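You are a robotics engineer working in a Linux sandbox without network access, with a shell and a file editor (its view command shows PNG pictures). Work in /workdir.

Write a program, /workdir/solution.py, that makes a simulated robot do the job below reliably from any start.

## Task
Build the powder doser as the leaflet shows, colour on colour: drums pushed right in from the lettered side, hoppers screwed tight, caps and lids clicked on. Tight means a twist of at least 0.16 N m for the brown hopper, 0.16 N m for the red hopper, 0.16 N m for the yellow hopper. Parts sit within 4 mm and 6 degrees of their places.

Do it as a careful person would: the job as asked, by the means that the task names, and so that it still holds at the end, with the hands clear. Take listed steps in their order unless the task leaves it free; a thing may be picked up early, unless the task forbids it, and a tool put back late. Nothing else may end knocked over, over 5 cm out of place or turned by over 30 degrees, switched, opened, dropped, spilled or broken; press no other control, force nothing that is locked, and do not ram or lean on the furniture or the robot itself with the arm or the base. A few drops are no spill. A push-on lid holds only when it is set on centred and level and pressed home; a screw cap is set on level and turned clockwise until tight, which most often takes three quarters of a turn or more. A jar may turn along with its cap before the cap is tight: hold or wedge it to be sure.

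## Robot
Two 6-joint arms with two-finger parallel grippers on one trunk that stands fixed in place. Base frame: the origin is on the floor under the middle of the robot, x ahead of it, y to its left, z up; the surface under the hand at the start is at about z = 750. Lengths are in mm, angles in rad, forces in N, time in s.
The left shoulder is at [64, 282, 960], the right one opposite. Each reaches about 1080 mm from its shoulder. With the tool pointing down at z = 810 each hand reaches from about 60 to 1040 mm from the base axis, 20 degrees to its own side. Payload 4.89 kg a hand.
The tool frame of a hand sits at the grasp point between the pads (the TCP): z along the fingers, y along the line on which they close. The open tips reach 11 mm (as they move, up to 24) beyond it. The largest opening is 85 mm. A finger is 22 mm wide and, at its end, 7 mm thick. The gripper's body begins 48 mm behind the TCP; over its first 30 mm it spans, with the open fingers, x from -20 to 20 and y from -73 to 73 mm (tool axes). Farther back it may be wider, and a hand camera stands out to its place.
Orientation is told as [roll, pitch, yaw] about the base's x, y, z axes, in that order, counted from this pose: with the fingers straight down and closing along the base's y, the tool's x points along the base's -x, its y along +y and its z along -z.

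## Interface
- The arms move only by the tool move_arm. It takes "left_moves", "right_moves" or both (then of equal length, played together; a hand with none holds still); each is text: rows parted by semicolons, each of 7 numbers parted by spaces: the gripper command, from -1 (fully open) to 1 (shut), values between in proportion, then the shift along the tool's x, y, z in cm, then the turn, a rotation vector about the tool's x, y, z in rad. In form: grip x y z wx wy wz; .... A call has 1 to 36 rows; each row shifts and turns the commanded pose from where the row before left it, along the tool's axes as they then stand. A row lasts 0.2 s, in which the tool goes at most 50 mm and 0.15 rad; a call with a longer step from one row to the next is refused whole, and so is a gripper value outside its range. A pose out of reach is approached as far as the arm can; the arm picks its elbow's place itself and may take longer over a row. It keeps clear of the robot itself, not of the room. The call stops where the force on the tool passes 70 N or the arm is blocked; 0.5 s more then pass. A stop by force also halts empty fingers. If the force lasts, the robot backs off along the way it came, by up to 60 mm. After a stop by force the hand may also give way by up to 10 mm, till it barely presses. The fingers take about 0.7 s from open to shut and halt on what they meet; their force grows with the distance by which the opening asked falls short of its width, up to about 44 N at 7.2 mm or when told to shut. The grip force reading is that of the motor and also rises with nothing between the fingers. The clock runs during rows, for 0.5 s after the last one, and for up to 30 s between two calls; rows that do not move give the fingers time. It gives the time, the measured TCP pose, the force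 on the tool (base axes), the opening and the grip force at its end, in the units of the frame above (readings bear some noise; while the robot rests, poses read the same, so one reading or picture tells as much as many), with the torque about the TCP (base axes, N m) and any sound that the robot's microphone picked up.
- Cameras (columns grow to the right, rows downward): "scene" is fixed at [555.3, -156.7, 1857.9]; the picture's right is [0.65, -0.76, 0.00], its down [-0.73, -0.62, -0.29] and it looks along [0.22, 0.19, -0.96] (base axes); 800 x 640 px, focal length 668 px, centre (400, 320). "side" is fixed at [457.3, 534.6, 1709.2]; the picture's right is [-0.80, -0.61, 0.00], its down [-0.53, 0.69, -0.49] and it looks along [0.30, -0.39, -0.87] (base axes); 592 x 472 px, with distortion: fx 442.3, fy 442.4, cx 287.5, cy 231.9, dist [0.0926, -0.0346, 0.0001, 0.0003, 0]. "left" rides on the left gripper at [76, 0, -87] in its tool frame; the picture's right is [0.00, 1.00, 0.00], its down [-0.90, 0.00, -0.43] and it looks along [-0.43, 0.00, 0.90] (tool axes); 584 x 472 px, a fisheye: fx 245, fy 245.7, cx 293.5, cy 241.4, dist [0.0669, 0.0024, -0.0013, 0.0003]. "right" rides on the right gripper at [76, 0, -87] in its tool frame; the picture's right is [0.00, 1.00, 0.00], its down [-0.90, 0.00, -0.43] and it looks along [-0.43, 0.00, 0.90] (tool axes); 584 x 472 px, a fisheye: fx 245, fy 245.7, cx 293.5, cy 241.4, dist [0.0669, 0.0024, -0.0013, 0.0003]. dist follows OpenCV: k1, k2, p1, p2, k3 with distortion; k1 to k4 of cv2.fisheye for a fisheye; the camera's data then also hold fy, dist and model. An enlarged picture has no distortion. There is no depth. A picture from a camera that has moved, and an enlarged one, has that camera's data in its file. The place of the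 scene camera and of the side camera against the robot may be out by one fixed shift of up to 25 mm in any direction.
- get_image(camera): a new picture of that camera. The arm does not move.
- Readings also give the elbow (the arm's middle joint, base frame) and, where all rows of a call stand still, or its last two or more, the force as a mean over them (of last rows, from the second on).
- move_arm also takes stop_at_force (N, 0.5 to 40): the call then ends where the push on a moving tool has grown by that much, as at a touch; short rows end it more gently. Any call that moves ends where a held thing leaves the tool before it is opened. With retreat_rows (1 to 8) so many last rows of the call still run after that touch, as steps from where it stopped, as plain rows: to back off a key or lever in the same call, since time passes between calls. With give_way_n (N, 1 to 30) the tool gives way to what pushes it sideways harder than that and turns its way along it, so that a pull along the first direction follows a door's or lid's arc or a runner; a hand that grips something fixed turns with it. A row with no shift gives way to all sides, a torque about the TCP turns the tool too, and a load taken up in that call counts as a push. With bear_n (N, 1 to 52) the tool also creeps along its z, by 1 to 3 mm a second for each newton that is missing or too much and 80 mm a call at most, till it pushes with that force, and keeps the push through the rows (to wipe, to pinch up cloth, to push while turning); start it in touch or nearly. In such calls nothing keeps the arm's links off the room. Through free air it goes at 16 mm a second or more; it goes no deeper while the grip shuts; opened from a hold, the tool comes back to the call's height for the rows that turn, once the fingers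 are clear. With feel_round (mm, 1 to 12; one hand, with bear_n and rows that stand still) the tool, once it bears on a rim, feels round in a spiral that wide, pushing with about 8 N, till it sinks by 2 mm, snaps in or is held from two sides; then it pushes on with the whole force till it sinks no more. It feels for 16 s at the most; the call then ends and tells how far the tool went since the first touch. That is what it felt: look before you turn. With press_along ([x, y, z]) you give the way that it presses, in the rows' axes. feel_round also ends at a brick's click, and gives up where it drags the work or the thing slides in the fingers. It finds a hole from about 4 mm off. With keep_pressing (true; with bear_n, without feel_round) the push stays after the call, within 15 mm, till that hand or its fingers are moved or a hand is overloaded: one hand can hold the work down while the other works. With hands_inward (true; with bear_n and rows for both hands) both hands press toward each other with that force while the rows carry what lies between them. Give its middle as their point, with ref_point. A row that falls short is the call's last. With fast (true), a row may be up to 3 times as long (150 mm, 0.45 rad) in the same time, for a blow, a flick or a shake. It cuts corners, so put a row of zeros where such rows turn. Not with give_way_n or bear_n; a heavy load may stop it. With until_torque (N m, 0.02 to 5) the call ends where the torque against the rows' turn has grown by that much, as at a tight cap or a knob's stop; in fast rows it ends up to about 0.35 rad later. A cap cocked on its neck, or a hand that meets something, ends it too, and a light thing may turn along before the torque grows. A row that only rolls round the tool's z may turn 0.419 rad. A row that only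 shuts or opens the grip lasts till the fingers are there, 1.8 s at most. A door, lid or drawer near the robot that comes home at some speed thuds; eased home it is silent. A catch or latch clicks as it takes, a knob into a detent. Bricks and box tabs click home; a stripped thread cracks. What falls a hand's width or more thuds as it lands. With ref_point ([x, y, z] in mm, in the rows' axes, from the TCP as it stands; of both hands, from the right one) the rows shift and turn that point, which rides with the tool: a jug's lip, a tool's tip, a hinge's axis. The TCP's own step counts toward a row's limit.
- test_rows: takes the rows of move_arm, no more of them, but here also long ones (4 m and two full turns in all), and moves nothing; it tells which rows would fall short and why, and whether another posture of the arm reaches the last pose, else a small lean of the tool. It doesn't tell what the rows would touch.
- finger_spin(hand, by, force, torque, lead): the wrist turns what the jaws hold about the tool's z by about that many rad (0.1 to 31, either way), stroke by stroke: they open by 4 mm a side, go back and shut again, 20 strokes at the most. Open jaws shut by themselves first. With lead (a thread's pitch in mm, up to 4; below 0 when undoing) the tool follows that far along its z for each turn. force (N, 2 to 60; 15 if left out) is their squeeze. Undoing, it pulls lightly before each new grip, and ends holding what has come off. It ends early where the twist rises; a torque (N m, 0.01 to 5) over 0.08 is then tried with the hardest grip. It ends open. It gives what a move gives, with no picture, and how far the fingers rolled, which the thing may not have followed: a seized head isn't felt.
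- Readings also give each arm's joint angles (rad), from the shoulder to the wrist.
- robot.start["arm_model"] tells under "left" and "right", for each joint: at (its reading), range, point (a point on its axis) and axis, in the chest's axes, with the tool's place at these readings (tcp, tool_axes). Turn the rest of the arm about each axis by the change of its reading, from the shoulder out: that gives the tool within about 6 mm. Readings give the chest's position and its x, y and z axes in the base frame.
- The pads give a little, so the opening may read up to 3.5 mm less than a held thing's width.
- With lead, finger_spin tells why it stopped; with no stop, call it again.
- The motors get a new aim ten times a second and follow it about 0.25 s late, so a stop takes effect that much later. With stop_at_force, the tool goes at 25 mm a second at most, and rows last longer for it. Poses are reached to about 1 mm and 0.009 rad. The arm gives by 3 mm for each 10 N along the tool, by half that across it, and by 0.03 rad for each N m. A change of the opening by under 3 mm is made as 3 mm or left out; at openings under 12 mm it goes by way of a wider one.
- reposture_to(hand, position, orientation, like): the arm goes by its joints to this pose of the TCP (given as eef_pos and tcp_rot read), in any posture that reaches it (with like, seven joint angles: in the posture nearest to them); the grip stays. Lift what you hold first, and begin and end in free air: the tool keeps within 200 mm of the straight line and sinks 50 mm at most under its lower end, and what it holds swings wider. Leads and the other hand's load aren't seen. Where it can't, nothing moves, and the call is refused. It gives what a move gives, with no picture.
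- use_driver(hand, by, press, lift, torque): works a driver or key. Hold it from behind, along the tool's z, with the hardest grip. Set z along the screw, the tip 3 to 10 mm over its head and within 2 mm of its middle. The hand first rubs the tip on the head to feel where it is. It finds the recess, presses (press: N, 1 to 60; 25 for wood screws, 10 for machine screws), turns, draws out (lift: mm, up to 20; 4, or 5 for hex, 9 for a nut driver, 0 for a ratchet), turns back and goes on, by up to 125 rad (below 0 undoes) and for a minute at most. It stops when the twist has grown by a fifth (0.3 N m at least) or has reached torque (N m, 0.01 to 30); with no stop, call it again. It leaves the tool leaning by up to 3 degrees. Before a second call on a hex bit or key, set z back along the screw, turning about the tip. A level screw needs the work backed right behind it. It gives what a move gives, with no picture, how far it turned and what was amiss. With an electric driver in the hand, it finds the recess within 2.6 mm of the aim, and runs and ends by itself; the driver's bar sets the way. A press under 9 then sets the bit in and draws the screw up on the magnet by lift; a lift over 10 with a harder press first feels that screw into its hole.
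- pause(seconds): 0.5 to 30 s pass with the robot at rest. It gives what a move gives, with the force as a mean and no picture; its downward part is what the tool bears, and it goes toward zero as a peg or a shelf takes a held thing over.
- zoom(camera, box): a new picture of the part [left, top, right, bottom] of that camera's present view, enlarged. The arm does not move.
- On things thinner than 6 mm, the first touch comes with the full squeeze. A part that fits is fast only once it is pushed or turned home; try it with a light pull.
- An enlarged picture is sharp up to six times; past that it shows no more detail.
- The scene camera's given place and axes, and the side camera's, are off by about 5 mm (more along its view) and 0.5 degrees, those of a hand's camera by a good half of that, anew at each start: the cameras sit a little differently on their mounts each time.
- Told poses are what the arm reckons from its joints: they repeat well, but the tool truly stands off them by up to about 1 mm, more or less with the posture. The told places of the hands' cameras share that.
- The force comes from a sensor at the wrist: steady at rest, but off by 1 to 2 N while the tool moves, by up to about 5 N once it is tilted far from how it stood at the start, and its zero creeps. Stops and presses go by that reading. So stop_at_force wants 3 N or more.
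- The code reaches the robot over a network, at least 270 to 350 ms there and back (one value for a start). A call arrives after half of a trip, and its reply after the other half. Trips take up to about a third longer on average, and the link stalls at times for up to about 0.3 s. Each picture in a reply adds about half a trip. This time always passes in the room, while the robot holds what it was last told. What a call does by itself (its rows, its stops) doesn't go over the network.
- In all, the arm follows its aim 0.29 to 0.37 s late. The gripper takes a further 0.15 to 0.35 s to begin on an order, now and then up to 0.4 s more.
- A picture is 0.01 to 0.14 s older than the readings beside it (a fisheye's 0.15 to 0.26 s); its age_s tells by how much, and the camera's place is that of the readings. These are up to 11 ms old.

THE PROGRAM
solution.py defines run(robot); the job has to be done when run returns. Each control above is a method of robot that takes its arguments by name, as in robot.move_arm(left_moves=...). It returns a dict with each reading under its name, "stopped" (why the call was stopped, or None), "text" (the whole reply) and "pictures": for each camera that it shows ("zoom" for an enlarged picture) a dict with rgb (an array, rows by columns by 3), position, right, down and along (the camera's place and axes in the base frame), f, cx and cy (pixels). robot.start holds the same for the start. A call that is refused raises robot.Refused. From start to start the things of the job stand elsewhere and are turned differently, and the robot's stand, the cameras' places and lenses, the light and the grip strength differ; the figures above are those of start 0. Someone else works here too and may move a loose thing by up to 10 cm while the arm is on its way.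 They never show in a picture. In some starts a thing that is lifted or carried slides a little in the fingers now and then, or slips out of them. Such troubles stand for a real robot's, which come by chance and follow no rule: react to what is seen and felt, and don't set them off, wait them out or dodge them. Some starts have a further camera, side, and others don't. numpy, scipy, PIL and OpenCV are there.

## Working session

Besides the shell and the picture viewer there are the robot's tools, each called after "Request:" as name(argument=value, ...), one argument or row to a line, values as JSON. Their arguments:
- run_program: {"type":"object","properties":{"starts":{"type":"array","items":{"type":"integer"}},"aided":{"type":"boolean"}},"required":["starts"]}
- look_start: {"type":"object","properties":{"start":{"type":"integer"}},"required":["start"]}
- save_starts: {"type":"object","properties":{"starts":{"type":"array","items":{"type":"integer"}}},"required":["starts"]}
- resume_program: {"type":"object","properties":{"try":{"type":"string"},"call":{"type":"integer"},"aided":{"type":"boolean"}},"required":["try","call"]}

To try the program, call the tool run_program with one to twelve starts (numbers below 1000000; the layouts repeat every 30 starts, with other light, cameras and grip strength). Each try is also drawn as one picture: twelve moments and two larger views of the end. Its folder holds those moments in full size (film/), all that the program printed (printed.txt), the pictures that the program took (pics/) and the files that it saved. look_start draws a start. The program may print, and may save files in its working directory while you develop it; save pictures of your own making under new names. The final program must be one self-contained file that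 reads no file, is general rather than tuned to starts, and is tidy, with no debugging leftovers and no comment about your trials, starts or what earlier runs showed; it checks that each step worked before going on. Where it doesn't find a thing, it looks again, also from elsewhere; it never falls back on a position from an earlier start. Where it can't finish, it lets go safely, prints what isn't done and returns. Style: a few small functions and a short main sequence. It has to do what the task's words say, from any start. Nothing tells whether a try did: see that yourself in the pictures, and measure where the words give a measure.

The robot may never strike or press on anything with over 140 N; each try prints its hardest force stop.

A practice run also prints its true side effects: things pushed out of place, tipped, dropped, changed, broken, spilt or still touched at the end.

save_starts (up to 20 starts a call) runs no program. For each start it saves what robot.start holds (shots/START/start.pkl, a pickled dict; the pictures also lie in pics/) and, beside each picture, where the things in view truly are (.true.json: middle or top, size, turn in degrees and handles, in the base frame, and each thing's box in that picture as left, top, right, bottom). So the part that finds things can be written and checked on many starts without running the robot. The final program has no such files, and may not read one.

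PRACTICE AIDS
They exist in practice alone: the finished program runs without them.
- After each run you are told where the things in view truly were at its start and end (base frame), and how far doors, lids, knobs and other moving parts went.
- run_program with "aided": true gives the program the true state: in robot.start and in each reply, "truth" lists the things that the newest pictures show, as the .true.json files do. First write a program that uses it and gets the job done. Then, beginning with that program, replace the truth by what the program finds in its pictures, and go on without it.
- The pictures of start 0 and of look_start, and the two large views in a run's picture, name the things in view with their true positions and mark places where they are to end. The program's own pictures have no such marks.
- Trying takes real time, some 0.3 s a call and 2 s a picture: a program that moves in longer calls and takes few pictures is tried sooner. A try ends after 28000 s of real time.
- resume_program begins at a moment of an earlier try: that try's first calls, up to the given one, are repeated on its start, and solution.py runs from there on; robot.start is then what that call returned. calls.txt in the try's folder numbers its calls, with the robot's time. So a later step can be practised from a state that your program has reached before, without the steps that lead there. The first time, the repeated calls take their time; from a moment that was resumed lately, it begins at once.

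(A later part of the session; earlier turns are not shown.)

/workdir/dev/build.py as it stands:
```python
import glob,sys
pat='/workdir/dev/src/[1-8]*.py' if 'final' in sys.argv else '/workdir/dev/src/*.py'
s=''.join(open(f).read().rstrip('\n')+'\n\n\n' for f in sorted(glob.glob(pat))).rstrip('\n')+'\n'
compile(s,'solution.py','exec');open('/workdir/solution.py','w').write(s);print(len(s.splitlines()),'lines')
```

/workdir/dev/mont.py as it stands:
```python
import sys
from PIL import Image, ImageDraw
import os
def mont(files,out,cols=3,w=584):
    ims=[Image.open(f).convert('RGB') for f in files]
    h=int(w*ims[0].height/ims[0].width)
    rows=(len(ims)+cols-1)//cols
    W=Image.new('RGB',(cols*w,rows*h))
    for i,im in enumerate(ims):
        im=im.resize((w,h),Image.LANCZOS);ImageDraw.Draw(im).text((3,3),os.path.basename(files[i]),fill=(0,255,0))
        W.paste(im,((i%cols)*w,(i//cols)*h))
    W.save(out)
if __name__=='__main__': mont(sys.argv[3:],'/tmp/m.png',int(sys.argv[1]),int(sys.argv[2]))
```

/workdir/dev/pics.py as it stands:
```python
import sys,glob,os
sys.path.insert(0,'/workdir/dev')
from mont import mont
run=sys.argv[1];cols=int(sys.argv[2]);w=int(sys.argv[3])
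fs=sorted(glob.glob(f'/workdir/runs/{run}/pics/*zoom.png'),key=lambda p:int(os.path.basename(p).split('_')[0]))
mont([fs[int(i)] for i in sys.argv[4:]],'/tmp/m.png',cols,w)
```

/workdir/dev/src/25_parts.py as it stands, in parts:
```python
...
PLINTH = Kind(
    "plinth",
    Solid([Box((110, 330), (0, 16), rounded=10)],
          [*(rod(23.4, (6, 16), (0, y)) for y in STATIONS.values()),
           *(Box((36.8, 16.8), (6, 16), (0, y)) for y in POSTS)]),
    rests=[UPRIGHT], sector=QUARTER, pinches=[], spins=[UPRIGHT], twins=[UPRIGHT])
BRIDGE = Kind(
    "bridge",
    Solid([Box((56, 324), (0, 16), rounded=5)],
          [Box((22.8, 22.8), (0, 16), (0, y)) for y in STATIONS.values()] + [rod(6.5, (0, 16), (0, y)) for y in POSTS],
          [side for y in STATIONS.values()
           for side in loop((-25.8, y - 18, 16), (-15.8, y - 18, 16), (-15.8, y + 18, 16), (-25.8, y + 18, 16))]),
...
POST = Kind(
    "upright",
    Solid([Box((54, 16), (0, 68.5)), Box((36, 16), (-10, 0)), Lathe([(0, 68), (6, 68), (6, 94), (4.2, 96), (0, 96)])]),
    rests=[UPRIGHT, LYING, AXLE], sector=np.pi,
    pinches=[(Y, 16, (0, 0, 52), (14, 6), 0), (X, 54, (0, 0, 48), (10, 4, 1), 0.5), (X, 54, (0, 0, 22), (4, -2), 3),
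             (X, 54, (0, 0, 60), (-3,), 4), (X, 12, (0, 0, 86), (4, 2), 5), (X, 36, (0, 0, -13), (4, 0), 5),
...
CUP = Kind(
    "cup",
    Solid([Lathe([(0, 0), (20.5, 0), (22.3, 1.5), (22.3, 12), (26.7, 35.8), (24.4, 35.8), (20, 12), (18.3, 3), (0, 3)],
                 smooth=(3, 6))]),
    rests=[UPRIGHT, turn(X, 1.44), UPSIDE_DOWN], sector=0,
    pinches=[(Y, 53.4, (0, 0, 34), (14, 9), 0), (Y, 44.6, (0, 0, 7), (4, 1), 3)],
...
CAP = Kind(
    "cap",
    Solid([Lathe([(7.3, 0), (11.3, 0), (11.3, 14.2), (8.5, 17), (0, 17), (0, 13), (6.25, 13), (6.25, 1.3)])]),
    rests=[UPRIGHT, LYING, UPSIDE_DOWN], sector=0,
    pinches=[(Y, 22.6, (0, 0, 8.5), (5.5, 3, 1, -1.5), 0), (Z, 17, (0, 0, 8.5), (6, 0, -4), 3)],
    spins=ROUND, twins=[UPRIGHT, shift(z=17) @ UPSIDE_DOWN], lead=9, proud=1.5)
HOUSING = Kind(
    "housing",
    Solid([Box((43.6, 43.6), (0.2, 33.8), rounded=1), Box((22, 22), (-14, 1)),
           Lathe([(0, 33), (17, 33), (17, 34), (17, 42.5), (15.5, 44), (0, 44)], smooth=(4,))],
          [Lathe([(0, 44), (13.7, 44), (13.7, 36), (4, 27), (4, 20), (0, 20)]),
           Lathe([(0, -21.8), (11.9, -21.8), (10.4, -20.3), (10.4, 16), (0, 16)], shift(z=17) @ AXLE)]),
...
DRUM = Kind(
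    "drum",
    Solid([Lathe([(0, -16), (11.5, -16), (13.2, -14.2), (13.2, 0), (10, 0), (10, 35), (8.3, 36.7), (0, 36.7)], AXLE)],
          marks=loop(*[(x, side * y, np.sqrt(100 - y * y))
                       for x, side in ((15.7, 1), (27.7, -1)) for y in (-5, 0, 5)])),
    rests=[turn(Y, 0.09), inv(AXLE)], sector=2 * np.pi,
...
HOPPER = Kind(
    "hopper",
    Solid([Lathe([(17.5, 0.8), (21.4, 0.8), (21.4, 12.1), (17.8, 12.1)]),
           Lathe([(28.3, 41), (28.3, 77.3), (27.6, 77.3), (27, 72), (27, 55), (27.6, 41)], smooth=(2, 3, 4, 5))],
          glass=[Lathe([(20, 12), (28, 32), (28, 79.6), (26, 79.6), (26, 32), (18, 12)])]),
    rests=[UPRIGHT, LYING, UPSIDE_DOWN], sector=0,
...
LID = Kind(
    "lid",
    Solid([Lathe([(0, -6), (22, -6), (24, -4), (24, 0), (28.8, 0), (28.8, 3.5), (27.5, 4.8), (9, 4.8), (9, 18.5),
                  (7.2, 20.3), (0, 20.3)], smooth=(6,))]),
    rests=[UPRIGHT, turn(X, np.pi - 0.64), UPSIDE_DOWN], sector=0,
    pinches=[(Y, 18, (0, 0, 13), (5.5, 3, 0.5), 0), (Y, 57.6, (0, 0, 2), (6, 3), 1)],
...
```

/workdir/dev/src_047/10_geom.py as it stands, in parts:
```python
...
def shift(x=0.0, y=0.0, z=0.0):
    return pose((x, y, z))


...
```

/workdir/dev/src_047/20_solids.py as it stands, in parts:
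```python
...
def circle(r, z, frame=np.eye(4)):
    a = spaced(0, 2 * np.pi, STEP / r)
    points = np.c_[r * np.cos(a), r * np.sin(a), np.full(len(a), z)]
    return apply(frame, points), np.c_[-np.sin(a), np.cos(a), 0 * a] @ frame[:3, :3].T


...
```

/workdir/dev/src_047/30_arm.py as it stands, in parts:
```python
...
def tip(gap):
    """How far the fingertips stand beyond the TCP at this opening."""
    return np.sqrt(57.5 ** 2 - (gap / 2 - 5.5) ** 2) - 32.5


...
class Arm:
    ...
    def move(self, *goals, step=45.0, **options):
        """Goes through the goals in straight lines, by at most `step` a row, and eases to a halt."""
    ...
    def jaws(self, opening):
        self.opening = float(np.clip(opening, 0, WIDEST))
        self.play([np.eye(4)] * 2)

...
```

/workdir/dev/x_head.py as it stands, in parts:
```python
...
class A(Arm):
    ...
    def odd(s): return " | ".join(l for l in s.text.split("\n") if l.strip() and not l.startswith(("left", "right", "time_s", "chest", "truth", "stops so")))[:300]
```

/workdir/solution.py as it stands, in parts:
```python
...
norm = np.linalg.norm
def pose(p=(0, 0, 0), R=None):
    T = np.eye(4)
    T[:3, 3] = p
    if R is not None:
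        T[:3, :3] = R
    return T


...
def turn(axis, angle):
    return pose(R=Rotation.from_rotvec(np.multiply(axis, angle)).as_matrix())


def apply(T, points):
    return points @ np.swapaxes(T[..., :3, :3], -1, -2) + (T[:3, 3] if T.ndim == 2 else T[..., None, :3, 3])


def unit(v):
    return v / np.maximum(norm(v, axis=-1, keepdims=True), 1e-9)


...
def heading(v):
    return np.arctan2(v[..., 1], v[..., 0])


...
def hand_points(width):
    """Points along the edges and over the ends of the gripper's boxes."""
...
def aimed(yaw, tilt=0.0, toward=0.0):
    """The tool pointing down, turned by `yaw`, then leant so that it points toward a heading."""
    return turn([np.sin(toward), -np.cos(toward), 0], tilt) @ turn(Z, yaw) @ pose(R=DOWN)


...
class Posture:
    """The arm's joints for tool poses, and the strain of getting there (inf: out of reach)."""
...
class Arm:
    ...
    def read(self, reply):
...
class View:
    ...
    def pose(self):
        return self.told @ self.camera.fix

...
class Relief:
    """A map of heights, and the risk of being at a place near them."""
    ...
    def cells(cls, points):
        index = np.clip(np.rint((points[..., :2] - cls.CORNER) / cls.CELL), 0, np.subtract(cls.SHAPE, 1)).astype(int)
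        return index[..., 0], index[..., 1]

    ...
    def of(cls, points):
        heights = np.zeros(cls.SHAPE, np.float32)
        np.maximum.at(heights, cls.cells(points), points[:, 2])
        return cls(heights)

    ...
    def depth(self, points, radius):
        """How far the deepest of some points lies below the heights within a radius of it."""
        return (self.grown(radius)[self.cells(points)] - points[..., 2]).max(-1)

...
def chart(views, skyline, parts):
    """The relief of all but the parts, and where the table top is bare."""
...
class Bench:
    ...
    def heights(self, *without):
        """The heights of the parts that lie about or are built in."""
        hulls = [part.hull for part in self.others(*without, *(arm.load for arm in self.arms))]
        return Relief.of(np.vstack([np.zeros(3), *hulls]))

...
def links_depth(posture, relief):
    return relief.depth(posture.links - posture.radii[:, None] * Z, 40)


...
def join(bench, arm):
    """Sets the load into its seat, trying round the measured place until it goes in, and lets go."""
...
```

View /tmp/m.png

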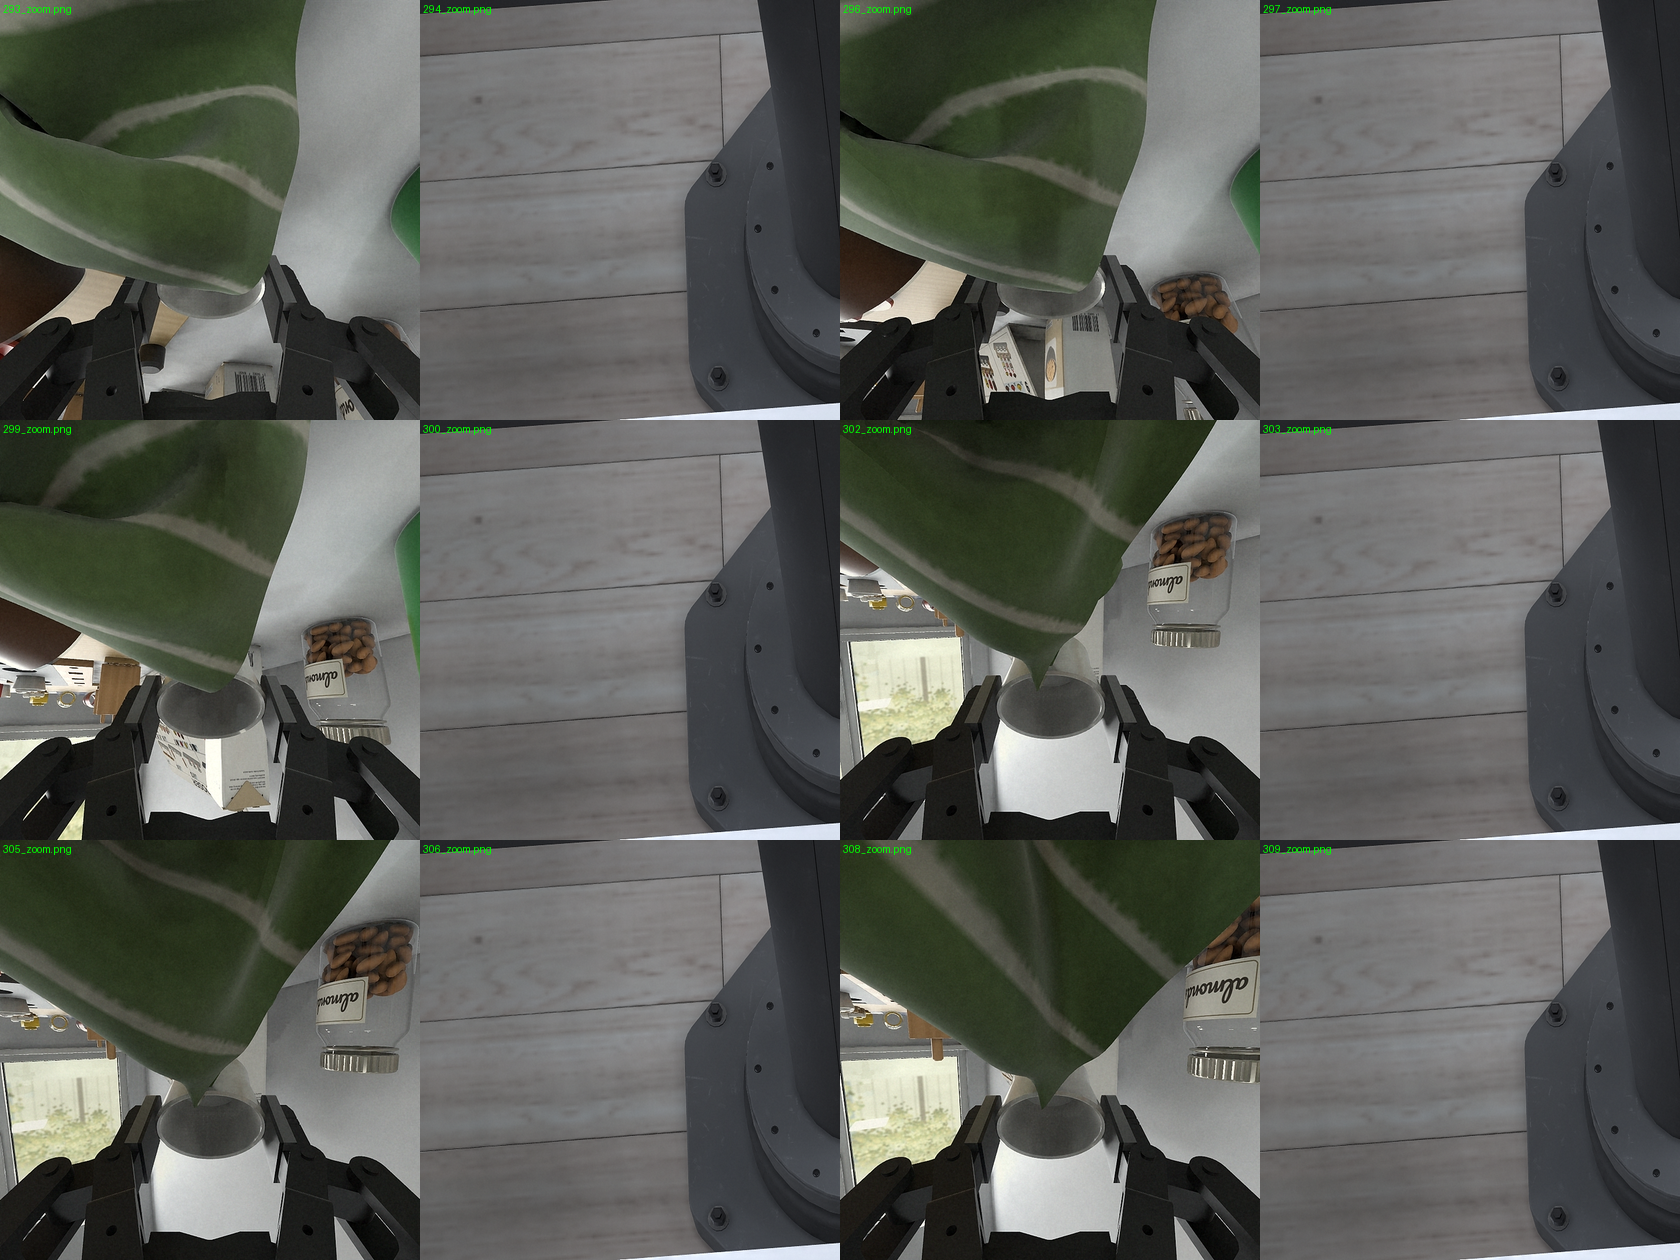

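```bash
cd /workdir
cat > /tmp/r.py <<'E'
import sys,pickle
exec(''.join(open(f).read()+'\n' for f in sorted(__import__('glob').glob('/workdir/dev/src/[1-8]*.py'))))
np.set_printoptions(suppress=True,precision=2,linewidth=200)
g=np.load('/workdir/runs/047_start124/chart.npz')['ground']
P=pickle.load(open('/workdir/runs/047_start124/parts.pkl','rb'))
K={k.name:k for k in (PLINTH,BRIDGE,POST,CUP,CAP,HOUSING,DRUM,HOPPER,LID)}
c=np.array([973.5,532,750])
hs=Relief.of(np.vstack([apply(T,K[n].solid.hull) for n,p,T in P if norm(T[:2,3]-c[:2])>20])).heights
R=Relief(np.maximum(g,hs))
i,j=Relief.cells(c)
im=np.clip((R.heights[i-110:i+110,j-110:j+110]-745)*2,0,255).astype(np.uint8)[::-1,::-1]
im=cv2.resize(cv2.applyColorMap(im,cv2.COLORMAP_TURBO),None,fx=3,fy=3,interpolation=0);cv2.circle(im,(330,330),40,(255,255,255),1)
cv2.imwrite('/tmp/m.png',im)
to=unit(np.array([-0.44,0.9,0]))
for yaw in (heading(to)-np.pi,heading(to)):
  for l in (-0.6,-0.3,0,0.3,0.6,0.8):
    T=pose((973.5,532,785))@turn(np.cross(Z,to),l)@aimed(yaw)
    p=Posture(1,T);print(round(yaw,2),l,T[:3,0],p.strain,p.roll,R.depth(apply(T,hand_points(53.4)),2),links_depth(p,R))
E
OMP_NUM_THREADS=1 python /tmp/r.py; sed -n 99,108p dev/src/25_parts.py; grep -n -A6 "^def cup" dev/src/20_solids.py
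```

```text
-1.12 -0.6 [-0.36  0.74  0.56] inf -1.180078670246896 -11.498865824584527 39.2687811918579
-1.12 -0.3 [-0.42  0.86  0.3 ] inf -1.297015139725299 -4.311285115900546 -113.881099010208
-1.12 0 [-0.44  0.9   0.  ] inf -1.384191270348359 -3.2793809266720473 -70.0
-1.12 0.3 [-0.42  0.86 -0.3 ] 0.375161532619231 -1.4578057388824217 -0.45190637329881156 -58.881099010208004
-1.12 0.6 [-0.36  0.74 -0.56] 0.09353872129300538 -1.5292050327948619 2.9728122568210438 -41.07097924262598
-1.12 0.8 [-0.31  0.63 -0.72] 0.10015384524664596 -1.5823546161231208 23.170946741685725 -23.4488191805616
2.03 -0.6 [ 0.36 -0.74 -0.56] inf 1.9615139833428972 -11.498865824584527 39.2687811918579
2.03 -0.3 [ 0.42 -0.86 -0.3 ] inf 1.844577513864494 -4.311285115900546 -113.881099010208
2.03 0 [ 0.44 -0.9   0.  ] inf 1.757401383241434 -3.2793809266720473 -70.0
2.03 0.3 [ 0.42 -0.86  0.3 ] 0.4035591646920808 1.6837869147073714 -0.45190637329881156 -58.881099010208004
2.03 0.6 [ 0.36 -0.74  0.56] 0.10399175358770955 1.6123876207949313 2.9728122568210438 -41.07097924262598
2.03 0.8 [ 0.31 -0.63  0.72] 0.09724893029931676 1.559238037466672 14.541165601777493 -23.4488191805616
CUP = Kind(
    "cup",
    Solid([Lathe([(0, 0), (20.5, 0), (22.3, 1.5), (22.3, 12), (26.7, 35.8), (24.4, 35.8), (20, 12), (18.3, 3), (0, 3)],
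                 smooth=(3, 6))]),
    rests=[UPRIGHT, turn(X, 1.44), UPSIDE_DOWN], sector=0,
    pinches=[(Y, 53.4, (0, 0, 34), (14, 9), 0), (Y, 44.6, (0, 0, 7), (4, 1), 3)],
    spins=ROUND, twins=[UPRIGHT, shift(z=36) @ UPSIDE_DOWN], lead=10)
CAP = Kind(
    "cap",
    Solid([Lathe([(7.3, 0), (11.3, 0), (11.3, 14.2), (8.5, 17), (0, 17), (0, 13), (6.25, 13), (6.25, 1.3)])]),
```

View /tmp/m.png

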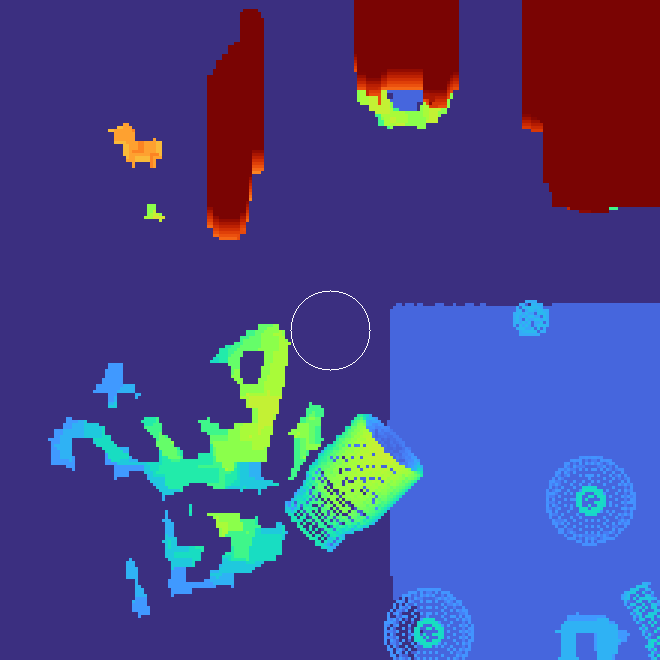

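```bash
cd /workdir; cat > dev/x_nap2.py <<'E'
def run(robot):
    a = A(robot, "left", 0)
    def snap(tag):
        robot.zoom(camera="left", box=[132, 70, 452, 390]); print(tag, a.pose[:3, 3], a.gap, a.force, a.odd())
    start = a.pose
    to = unit(start[:3, 0] * [1, 1, 0]); foot = np.r_[start[:2, 3] + 22 * to[:2], 750]
    def at(up, tilt, away): return pose(foot + up * Z - away * to) @ turn(np.cross(Z, to), tilt) @ pose(-foot) @ start
    for k in ((2, 0.55, 25), (2, 0.55, 38), (12, 0.55, 50), (12, 0.55, 75), (25, 0.3, 100)):
        a.move(at(*k), step=5, stop_at_force=12); snap(k)
E
cat dev/src/10_geom.py dev/src/30_arm.py dev/x_head.py dev/x_nap2.py > solution.py
```

```text
(no output)
```

Request:
resume_program(
  try="047_start124",
  call=249,
)

```text
start 124: the program ran to its end; ended at 535 s after 11 calls; force stops 0; side effects: doser cup red is still touched; picture: runs/049_start124/film.png
truly, at the start (base frame, mm): doser plinth middle [845.0, 50.0, 758.0], turned -90.0 degrees; doser bridge middle [963.0, 52.0, 758.0], turned -89.0 degrees; beech upright middle [955.0, 265.0, 813.0], turned -90.0 degrees; beech upright middle [955.0, -165.0, 813.0], turned -90.0 degrees; portion cup middle [729.0, 182.0, 768.0], turned 24.0 degrees; brown valve housing middle [706.0, 53.0, 779.0], turned 129.0 degrees; dosing drum middle [778.0, 314.0, 772.0], turned -59.0 degrees; portion cup middle [974.0, 532.0, 768.0], turned 83.0 degrees; red valve housing middle [690.0, -129.0, 779.0], turned -124.0 degrees; dosing drum middle [766.0, -151.0, 772.0], turned -146.0 degrees; portion cup middle [665.0, -317.0, 768.0], turned 91.0 degrees; yellow valve housing middle [748.0, -436.0, 779.0], turned -22.0 degrees; dosing drum middle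 [755.0, -295.0, 776.0], turned -90.0 degrees; black locking cap middle [981.0, 397.0, 768.0], turned -123.0 degrees; black locking cap middle [1054.0, -240.0, 758.0], turned 125.0 degrees; brown hopper middle [870.0, 517.0, 780.0], turned 135.0 degrees
truly, at the end (base frame, mm): doser plinth middle [806.0, 50.0, 758.0], turned -90.0 degrees; doser bridge middle [889.0, 51.0, 758.0], turned -90.0 degrees; beech upright middle [955.0, 265.0, 813.0], turned -90.0 degrees; beech upright middle [955.0, -165.0, 813.0], turned -90.0 degrees; portion cup middle [807.0, 50.0, 774.0], turned 32.0 degrees; brown valve housing middle [706.0, 53.0, 779.0], turned 129.0 degrees; dosing drum middle [778.0, 314.0, 772.0], turned -59.0 degrees; portion cup middle [1014.0, 447.0, 799.0], turned 82.0 degrees; red valve housing middle [690.0, -129.0, 779.0], turned -124.0 degrees; dosing drum middle [766.0, -151.0, 772.0], turned -146.0 degrees; portion cup middle [665.0, -317.0, 768.0], turned 91.0 degrees; yellow valve housing middle [748.0, -436.0, 779.0], turned -22.0 degrees; dosing drum middle [755.0, -295.0, 776.0], turned -90.0 degrees; black locking cap middle [981.0, 397.0, 768.0], turned -123.0 degrees; black locking cap middle [1054.0, -240.0, 758.0], turned 125.0 degrees; brown hopper middle [870.0, 517.0, 780.0], turned 135.0 degrees
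(2, 0.55, 25) [973.1 531.6 796.9] 53.6 [ 0.4 -0.4  0.3] 
(2, 0.55, 38) [978.3 522.6 797.7] 53.6 [ 0.  -0.1  0.2] 
(12, 0.55, 50) [983.6 510.  807.7] 53.6 [ 0.3  0.3 -0.1] 
(12, 0.55, 75) [994.2 488.9 807.5] 53.6 [0.6 0.2 0.4] 
(25, 0.3, 100) [1010.3  455.1  819.1] 53.6 [ 0.4  0.1 -0.7]
```

```bash
cd /workdir; python dev/build.py final; python dev/pics.py 049_start124 3 480 -5 -4 -3 -2 -1
```

```text
2100 lines
```

View /tmp/m.png

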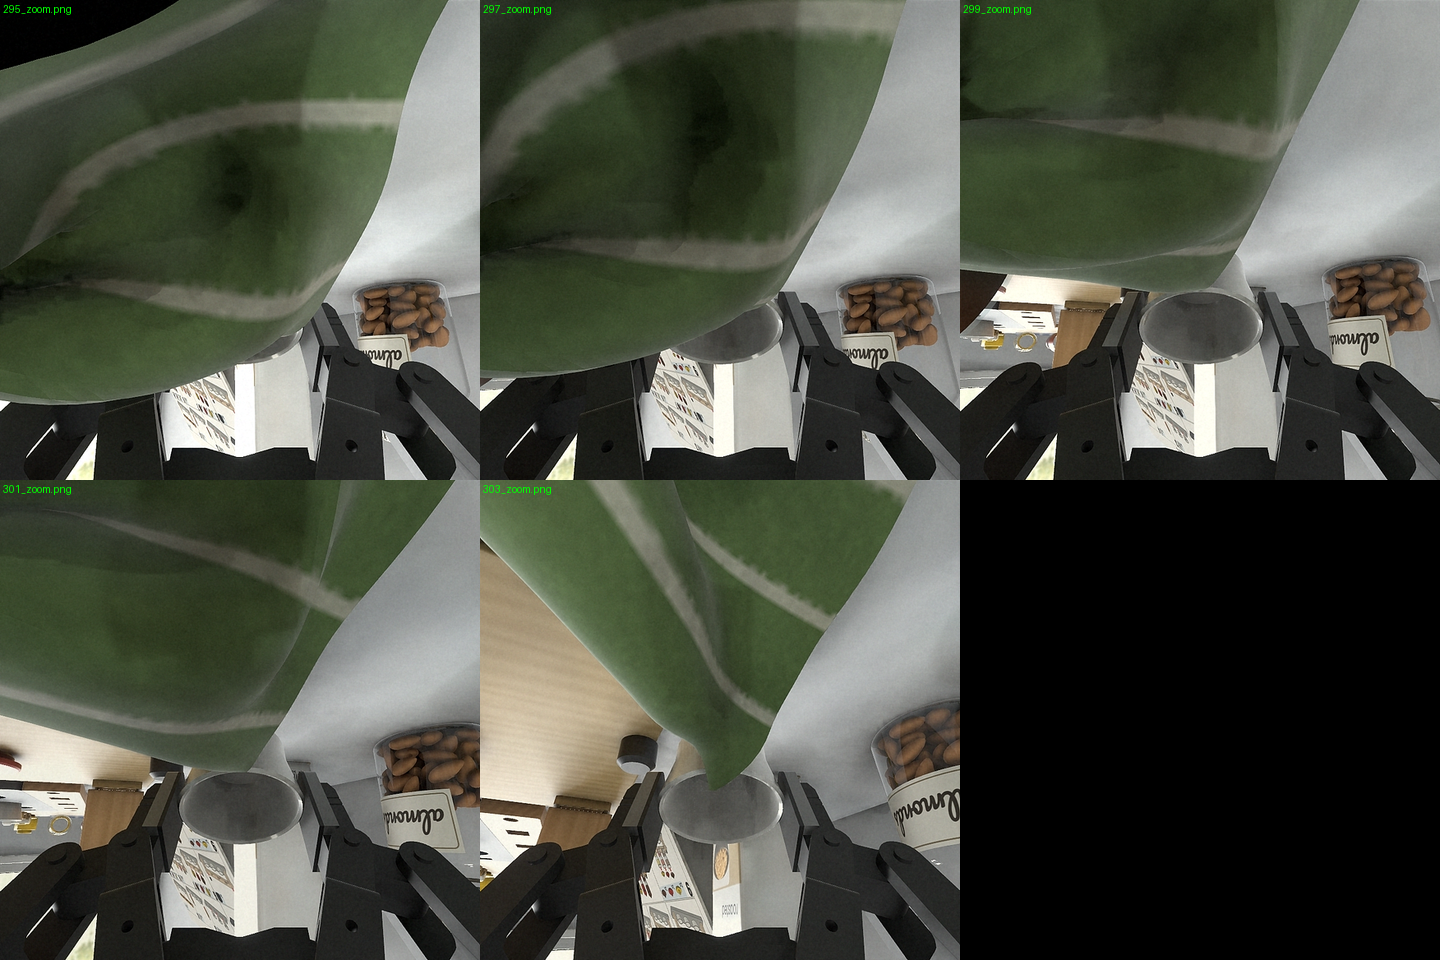

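```bash
cd /workdir; python dev/pics.py 047_start124 3 520 106 107 142 143 144 145; ls -d runs/03[5-8]*; cat runs/038_start4/printed.txt
```

```text
runs/035_start4
runs/036_start4
runs/037_start4
runs/038_start4
empty shut [973.3 534.3 807.9] 4.1 [ 1.3 -1.3  1.2] 
empty moved [972.6 519.4 808.1] 4.1 [0.7 1.5 2.4] 
shoved [994.8 544.7 794.7] 64.4 [ 1.  -0.6 -0.6] 
shut [996.2 545.1 797.4] 7.1 [ 0.7 -0.5  3.6] 
edged [993.2 529.6 808.6] 6.8 [ 1.7 -0.4 -0.8] 
up [983.6 510.2 829.4] 6.8 [ 1.1 -0.1 -1. ] 
away [953.9 460.6 868.8] 6.8 [ 1.2 -0.2 -1.4] 
```

View /tmp/m.png

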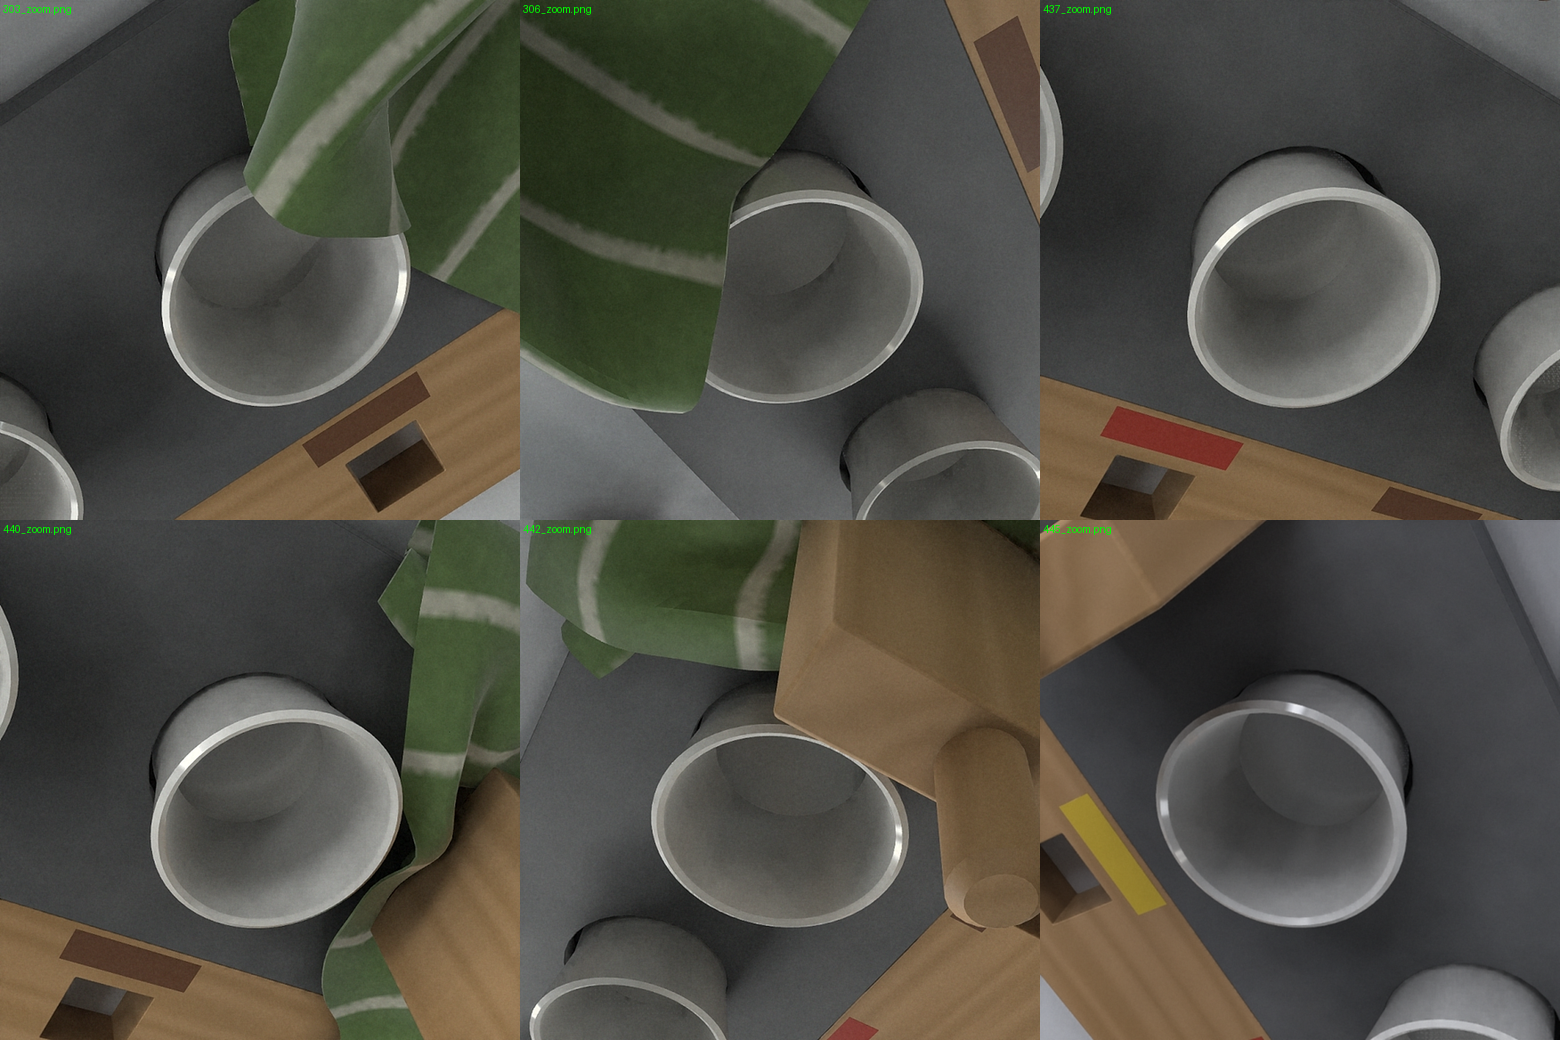

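```bash
cd /workdir; cat > dev/x_nap2.py <<'E'
def run(robot):
    a = A(robot, "left", 0)
    def snap(tag):
        robot.zoom(camera="left", box=[132, 70, 452, 390]); print(tag, a.pose[:3, 3], a.gap, a.force, a.odd())
    start = a.pose
    a.jaws(64.4); a.move(start @ shift(z=-55), step=10); snap("over")
    to = unit(np.array([-0.2, 1.0, 0])); aim = pose(R=start[:3, :3])
    def at(z, r): return pose(np.array([973.5, 532, z]) + r * to) @ aim @ shift(z=-tip(0))
    a.jaws(0); a.move(at(835, 48), step=10); snap("above")
    a.move(at(786, 42), step=3, stop_at_force=8); snap("rim")
    a.move(at(754, 39), step=3, stop_at_force=8); snap("down")
    a.move(at(786, 44), at(835, 48), step=5); a.jaws(64.4); a.move(start @ shift(z=-55), step=10); snap("after")
    a.move(start, step=4, stop_at_force=6); a.jaws(0); snap("held")
    a.move(shift(0, -20, 14) @ start, shift(0, -20, 42) @ start, step=8); snap("lifted")
    a.move(shift(-20, -70, 70) @ start, step=8); snap("away")
E
cat dev/src/10_geom.py dev/src/30_arm.py dev/x_head.py dev/x_nap2.py > solution.py
```

```text
(no output)
```

Request:
resume_program(
  try="047_start124",
  call=249,
)

```text
start 124: the program ran to its end; ended at 563 s after 22 calls; force stops 0; side effects: doser cup red is still touched; picture: runs/050_start124/film.png
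truly, at the start (base frame, mm): doser plinth middle [845.0, 50.0, 758.0], turned -90.0 degrees; doser bridge middle [963.0, 52.0, 758.0], turned -89.0 degrees; beech upright middle [955.0, 265.0, 813.0], turned -90.0 degrees; beech upright middle [955.0, -165.0, 813.0], turned -90.0 degrees; portion cup middle [729.0, 182.0, 768.0], turned 24.0 degrees; brown valve housing middle [706.0, 53.0, 779.0], turned 129.0 degrees; dosing drum middle [778.0, 314.0, 772.0], turned -59.0 degrees; portion cup middle [974.0, 532.0, 768.0], turned 83.0 degrees; red valve housing middle [690.0, -129.0, 779.0], turned -124.0 degrees; dosing drum middle [766.0, -151.0, 772.0], turned -146.0 degrees; portion cup middle [665.0, -317.0, 768.0], turned 91.0 degrees; yellow valve housing middle [748.0, -436.0, 779.0], turned -22.0 degrees; dosing drum middle [755.0, -295.0, 776.0], turned -90.0 degrees; black locking cap middle [981.0, 397.0, 768.0], turned -123.0 degrees; black locking cap middle [1054.0, -240.0, 758.0], turned 125.0 degrees; brown hopper middle [870.0, 517.0, 780.0], turned 135.0 degrees
truly, at the end (base frame, mm): doser plinth middle [806.0, 50.0, 758.0], turned -90.0 degrees; doser bridge middle [889.0, 51.0, 758.0], turned -90.0 degrees; beech upright middle [955.0, 265.0, 813.0], turned -90.0 degrees; beech upright middle [955.0, -165.0, 813.0], turned -90.0 degrees; portion cup middle [807.0, 50.0, 774.0], turned 32.0 degrees; brown valve housing middle [706.0, 53.0, 779.0], turned 129.0 degrees; dosing drum middle [778.0, 314.0, 772.0], turned -59.0 degrees; portion cup middle [954.0, 462.0, 837.0], turned 83.0 degrees; red valve housing middle [690.0, -129.0, 779.0], turned -124.0 degrees; dosing drum middle [766.0, -151.0, 772.0], turned -146.0 degrees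; portion cup middle [665.0, -317.0, 768.0], turned 91.0 degrees; yellow valve housing middle [748.0, -436.0, 779.0], turned -22.0 degrees; dosing drum middle [755.0, -295.0, 776.0], turned -90.0 degrees; black locking cap middle [981.0, 397.0, 768.0], turned -123.0 degrees; black locking cap middle [1054.0, -240.0, 758.0], turned 125.0 degrees; brown hopper middle [870.0, 517.0, 780.0], turned 135.0 degrees
over [966.1 545.6 843.1] 65.3 [ 0.5  0.2 -1. ] 
above [961.4 585.  858.8] 0.0 [ 0.8 -0.2 -0.4] 
rim [962.6 578.9 809.4] 0.0 [0.9 0.3 0.3] 
down [963.1 576.3 778.3] 0.0 [0.4 0.4 0.1] 
after [966.  546.6 842.6] 64.8 [ 0.6  0.3 -0.4] 
held [972.  534.5 790.2] 53.6 [0.5 0.1 0.3] 
lifted [972.9 513.6 831.4] 53.6 [ 0.5  0.  -1.4] 
away [952.1 464.6 859.7] 53.6 [ 1.3  0.3 -1.2]
```

```bash
cd /workdir; python dev/build.py final; python dev/pics.py 050_start124 4 420 -8 -7 -6 -5 -4 -3 -2 -1
```

```text
2100 lines
```

View /tmp/m.png

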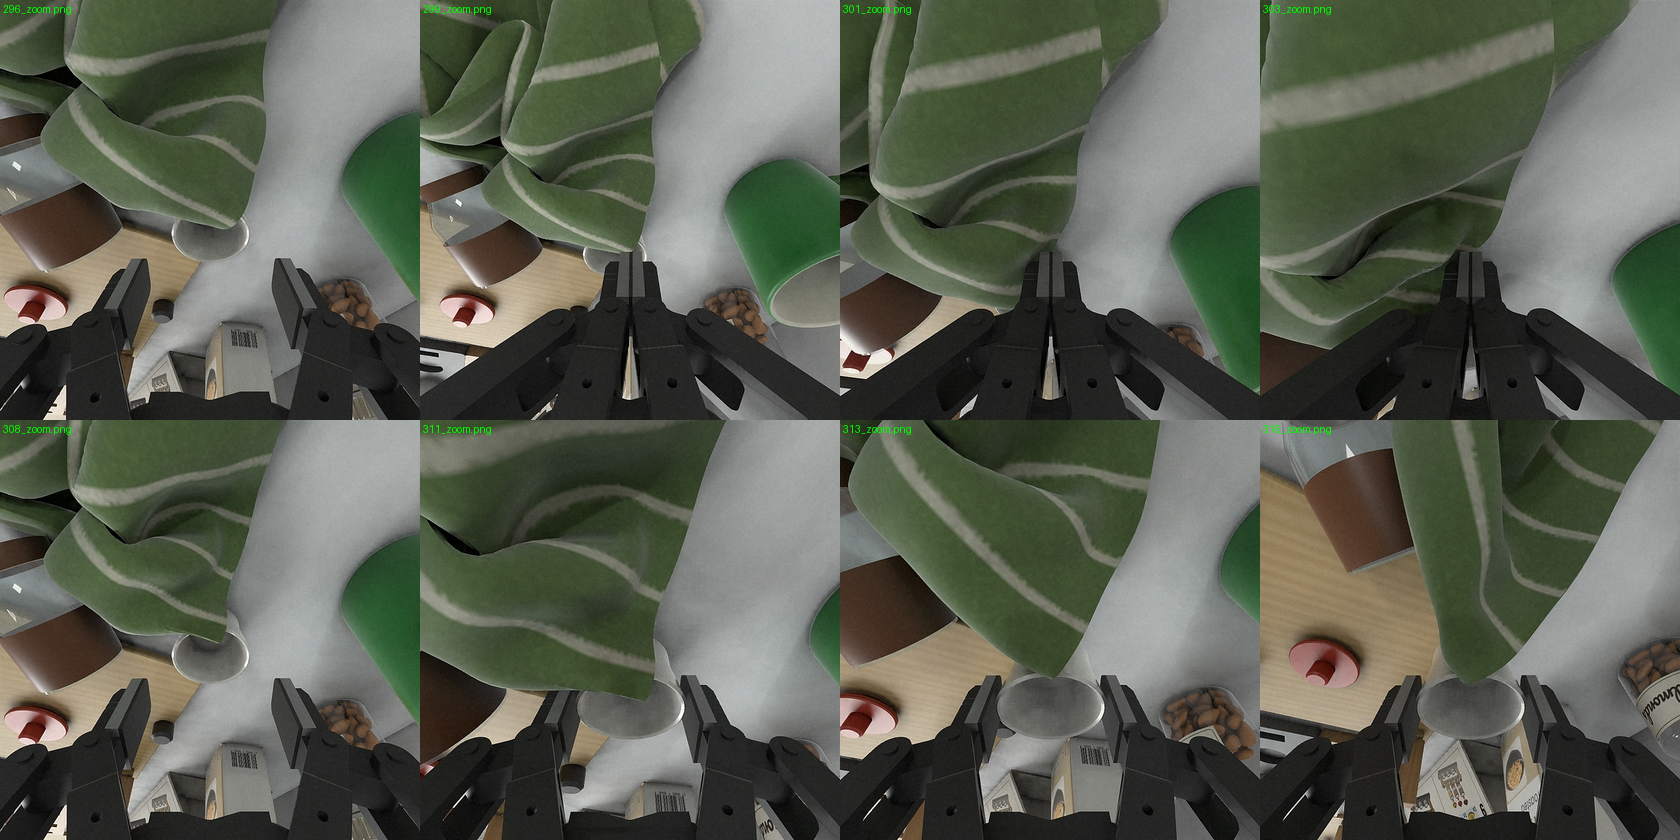

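```bash
cd /workdir; cat > dev/x_nap2.py <<'E'
def run(robot):
    a = A(robot, "left", 0)
    def snap(tag):
        robot.zoom(camera="left", box=[132, 70, 452, 390]); print(tag, a.pose[:3, 3], a.gap, a.force, a.odd())
    start = a.pose
    a.jaws(64.4); a.move(start @ shift(z=-55), step=10)
    to = unit(np.array([-0.3, 1.0, 0])); aim = pose(R=start[:3, :3])
    def at(z, r): return pose(np.array([973.5, 532, z]) + r * to) @ aim @ shift(z=-tip(0))
    a.jaws(60); a.move(at(840, 50), step=10); snap("above")
    a.move(at(778, 44), step=4, stop_at_force=5); snap("down")
    a.jaws(0); snap("pinched")
    a.move(at(835, 44), step=5); snap("raised")
    a.move(at(835, 85), at(800, 90), step=8); a.jaws(60); a.move(at(850, 90), step=10)
    a.jaws(64.4); a.move(start @ shift(z=-55), step=10); snap("after")
    a.move(start, step=4, stop_at_force=6); a.jaws(0); snap("held")
    a.move(shift(0, -20, 14) @ start, shift(0, -20, 42) @ start, step=8); snap("lifted")
    a.move(shift(-20, -70, 70) @ start, step=8); snap("away")
E
cat dev/src/10_geom.py dev/src/30_arm.py dev/x_head.py dev/x_nap2.py > solution.py
```

```text
(no output)
```

Request:
resume_program(
  try="047_start124",
  call=249,
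)

```text
start 124: the program ran to its end; ended at 569 s after 25 calls; force stops 0; side effects: doser cup red is still touched; picture: runs/051_start124/film.png
truly, at the start (base frame, mm): doser plinth middle [845.0, 50.0, 758.0], turned -90.0 degrees; doser bridge middle [963.0, 52.0, 758.0], turned -89.0 degrees; beech upright middle [955.0, 265.0, 813.0], turned -90.0 degrees; beech upright middle [955.0, -165.0, 813.0], turned -90.0 degrees; portion cup middle [729.0, 182.0, 768.0], turned 24.0 degrees; brown valve housing middle [706.0, 53.0, 779.0], turned 129.0 degrees; dosing drum middle [778.0, 314.0, 772.0], turned -59.0 degrees; portion cup middle [974.0, 532.0, 768.0], turned 83.0 degrees; red valve housing middle [690.0, -129.0, 779.0], turned -124.0 degrees; dosing drum middle [766.0, -151.0, 772.0], turned -146.0 degrees; portion cup middle [665.0, -317.0, 768.0], turned 91.0 degrees; yellow valve housing middle [748.0, -436.0, 779.0], turned -22.0 degrees; dosing drum middle [755.0, -295.0, 776.0], turned -90.0 degrees; black locking cap middle [981.0, 397.0, 768.0], turned -123.0 degrees; black locking cap middle [1054.0, -240.0, 758.0], turned 125.0 degrees; brown hopper middle [870.0, 517.0, 780.0], turned 135.0 degrees
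truly, at the end (base frame, mm): doser plinth middle [806.0, 50.0, 758.0], turned -90.0 degrees; doser bridge middle [889.0, 51.0, 758.0], turned -90.0 degrees; beech upright middle [955.0, 265.0, 813.0], turned -90.0 degrees; beech upright middle [955.0, -165.0, 813.0], turned -90.0 degrees; portion cup middle [807.0, 50.0, 774.0], turned 32.0 degrees; brown valve housing middle [706.0, 53.0, 779.0], turned 129.0 degrees; dosing drum middle [778.0, 314.0, 772.0], turned -59.0 degrees; portion cup middle [954.0, 461.0, 837.0], turned 83.0 degrees; red valve housing middle [690.0, -129.0, 779.0], turned -124.0 degrees; dosing drum middle [766.0, -151.0, 772.0], turned -146.0 degrees; portion cup middle [665.0, -317.0, 768.0], turned 91.0 degrees; yellow valve housing middle [748.0, -436.0, 779.0], turned -22.0 degrees; dosing drum middle [755.0, -295.0, 776.0], turned -90.0 degrees; black locking cap middle [981.0, 397.0, 768.0], turned -123.0 degrees; black locking cap middle [1054.0, -240.0, 758.0], turned 125.0 degrees; brown hopper middle [870.0, 517.0, 780.0], turned 135.0 degrees
above [956.3 586.  863.6] 60.0 [ 0.7  0.1 -0.5] 
down [957.8 580.  802.7] 60.0 [ 0.7  0.5 -0.2] 
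pinched [957.6 580.1 802.7] 1.5 [ 0.7  0.4 -0.2] 
raised [957.4 579.3 858.9] 1.5 [ 0.8  0.3 -0.9] 
after [965.2 546.4 842.9] 64.8 [ 0.6  0.9 -0.5] 
held [971.8 534.1 790.3] 53.6 [0.5 0.3 0.1] 
lifted [972.6 513.8 832.1] 53.6 [ 0.5  0.3 -1. ] 
away [952.3 464.3 859.1] 53.6 [ 1.   0.4 -0.9]
```

```bash
cd /workdir; python dev/build.py final; python dev/pics.py 051_start124 4 420 -8 -7 -6 -5 -4 -3 -2 -1
```

```text
2100 lines
```

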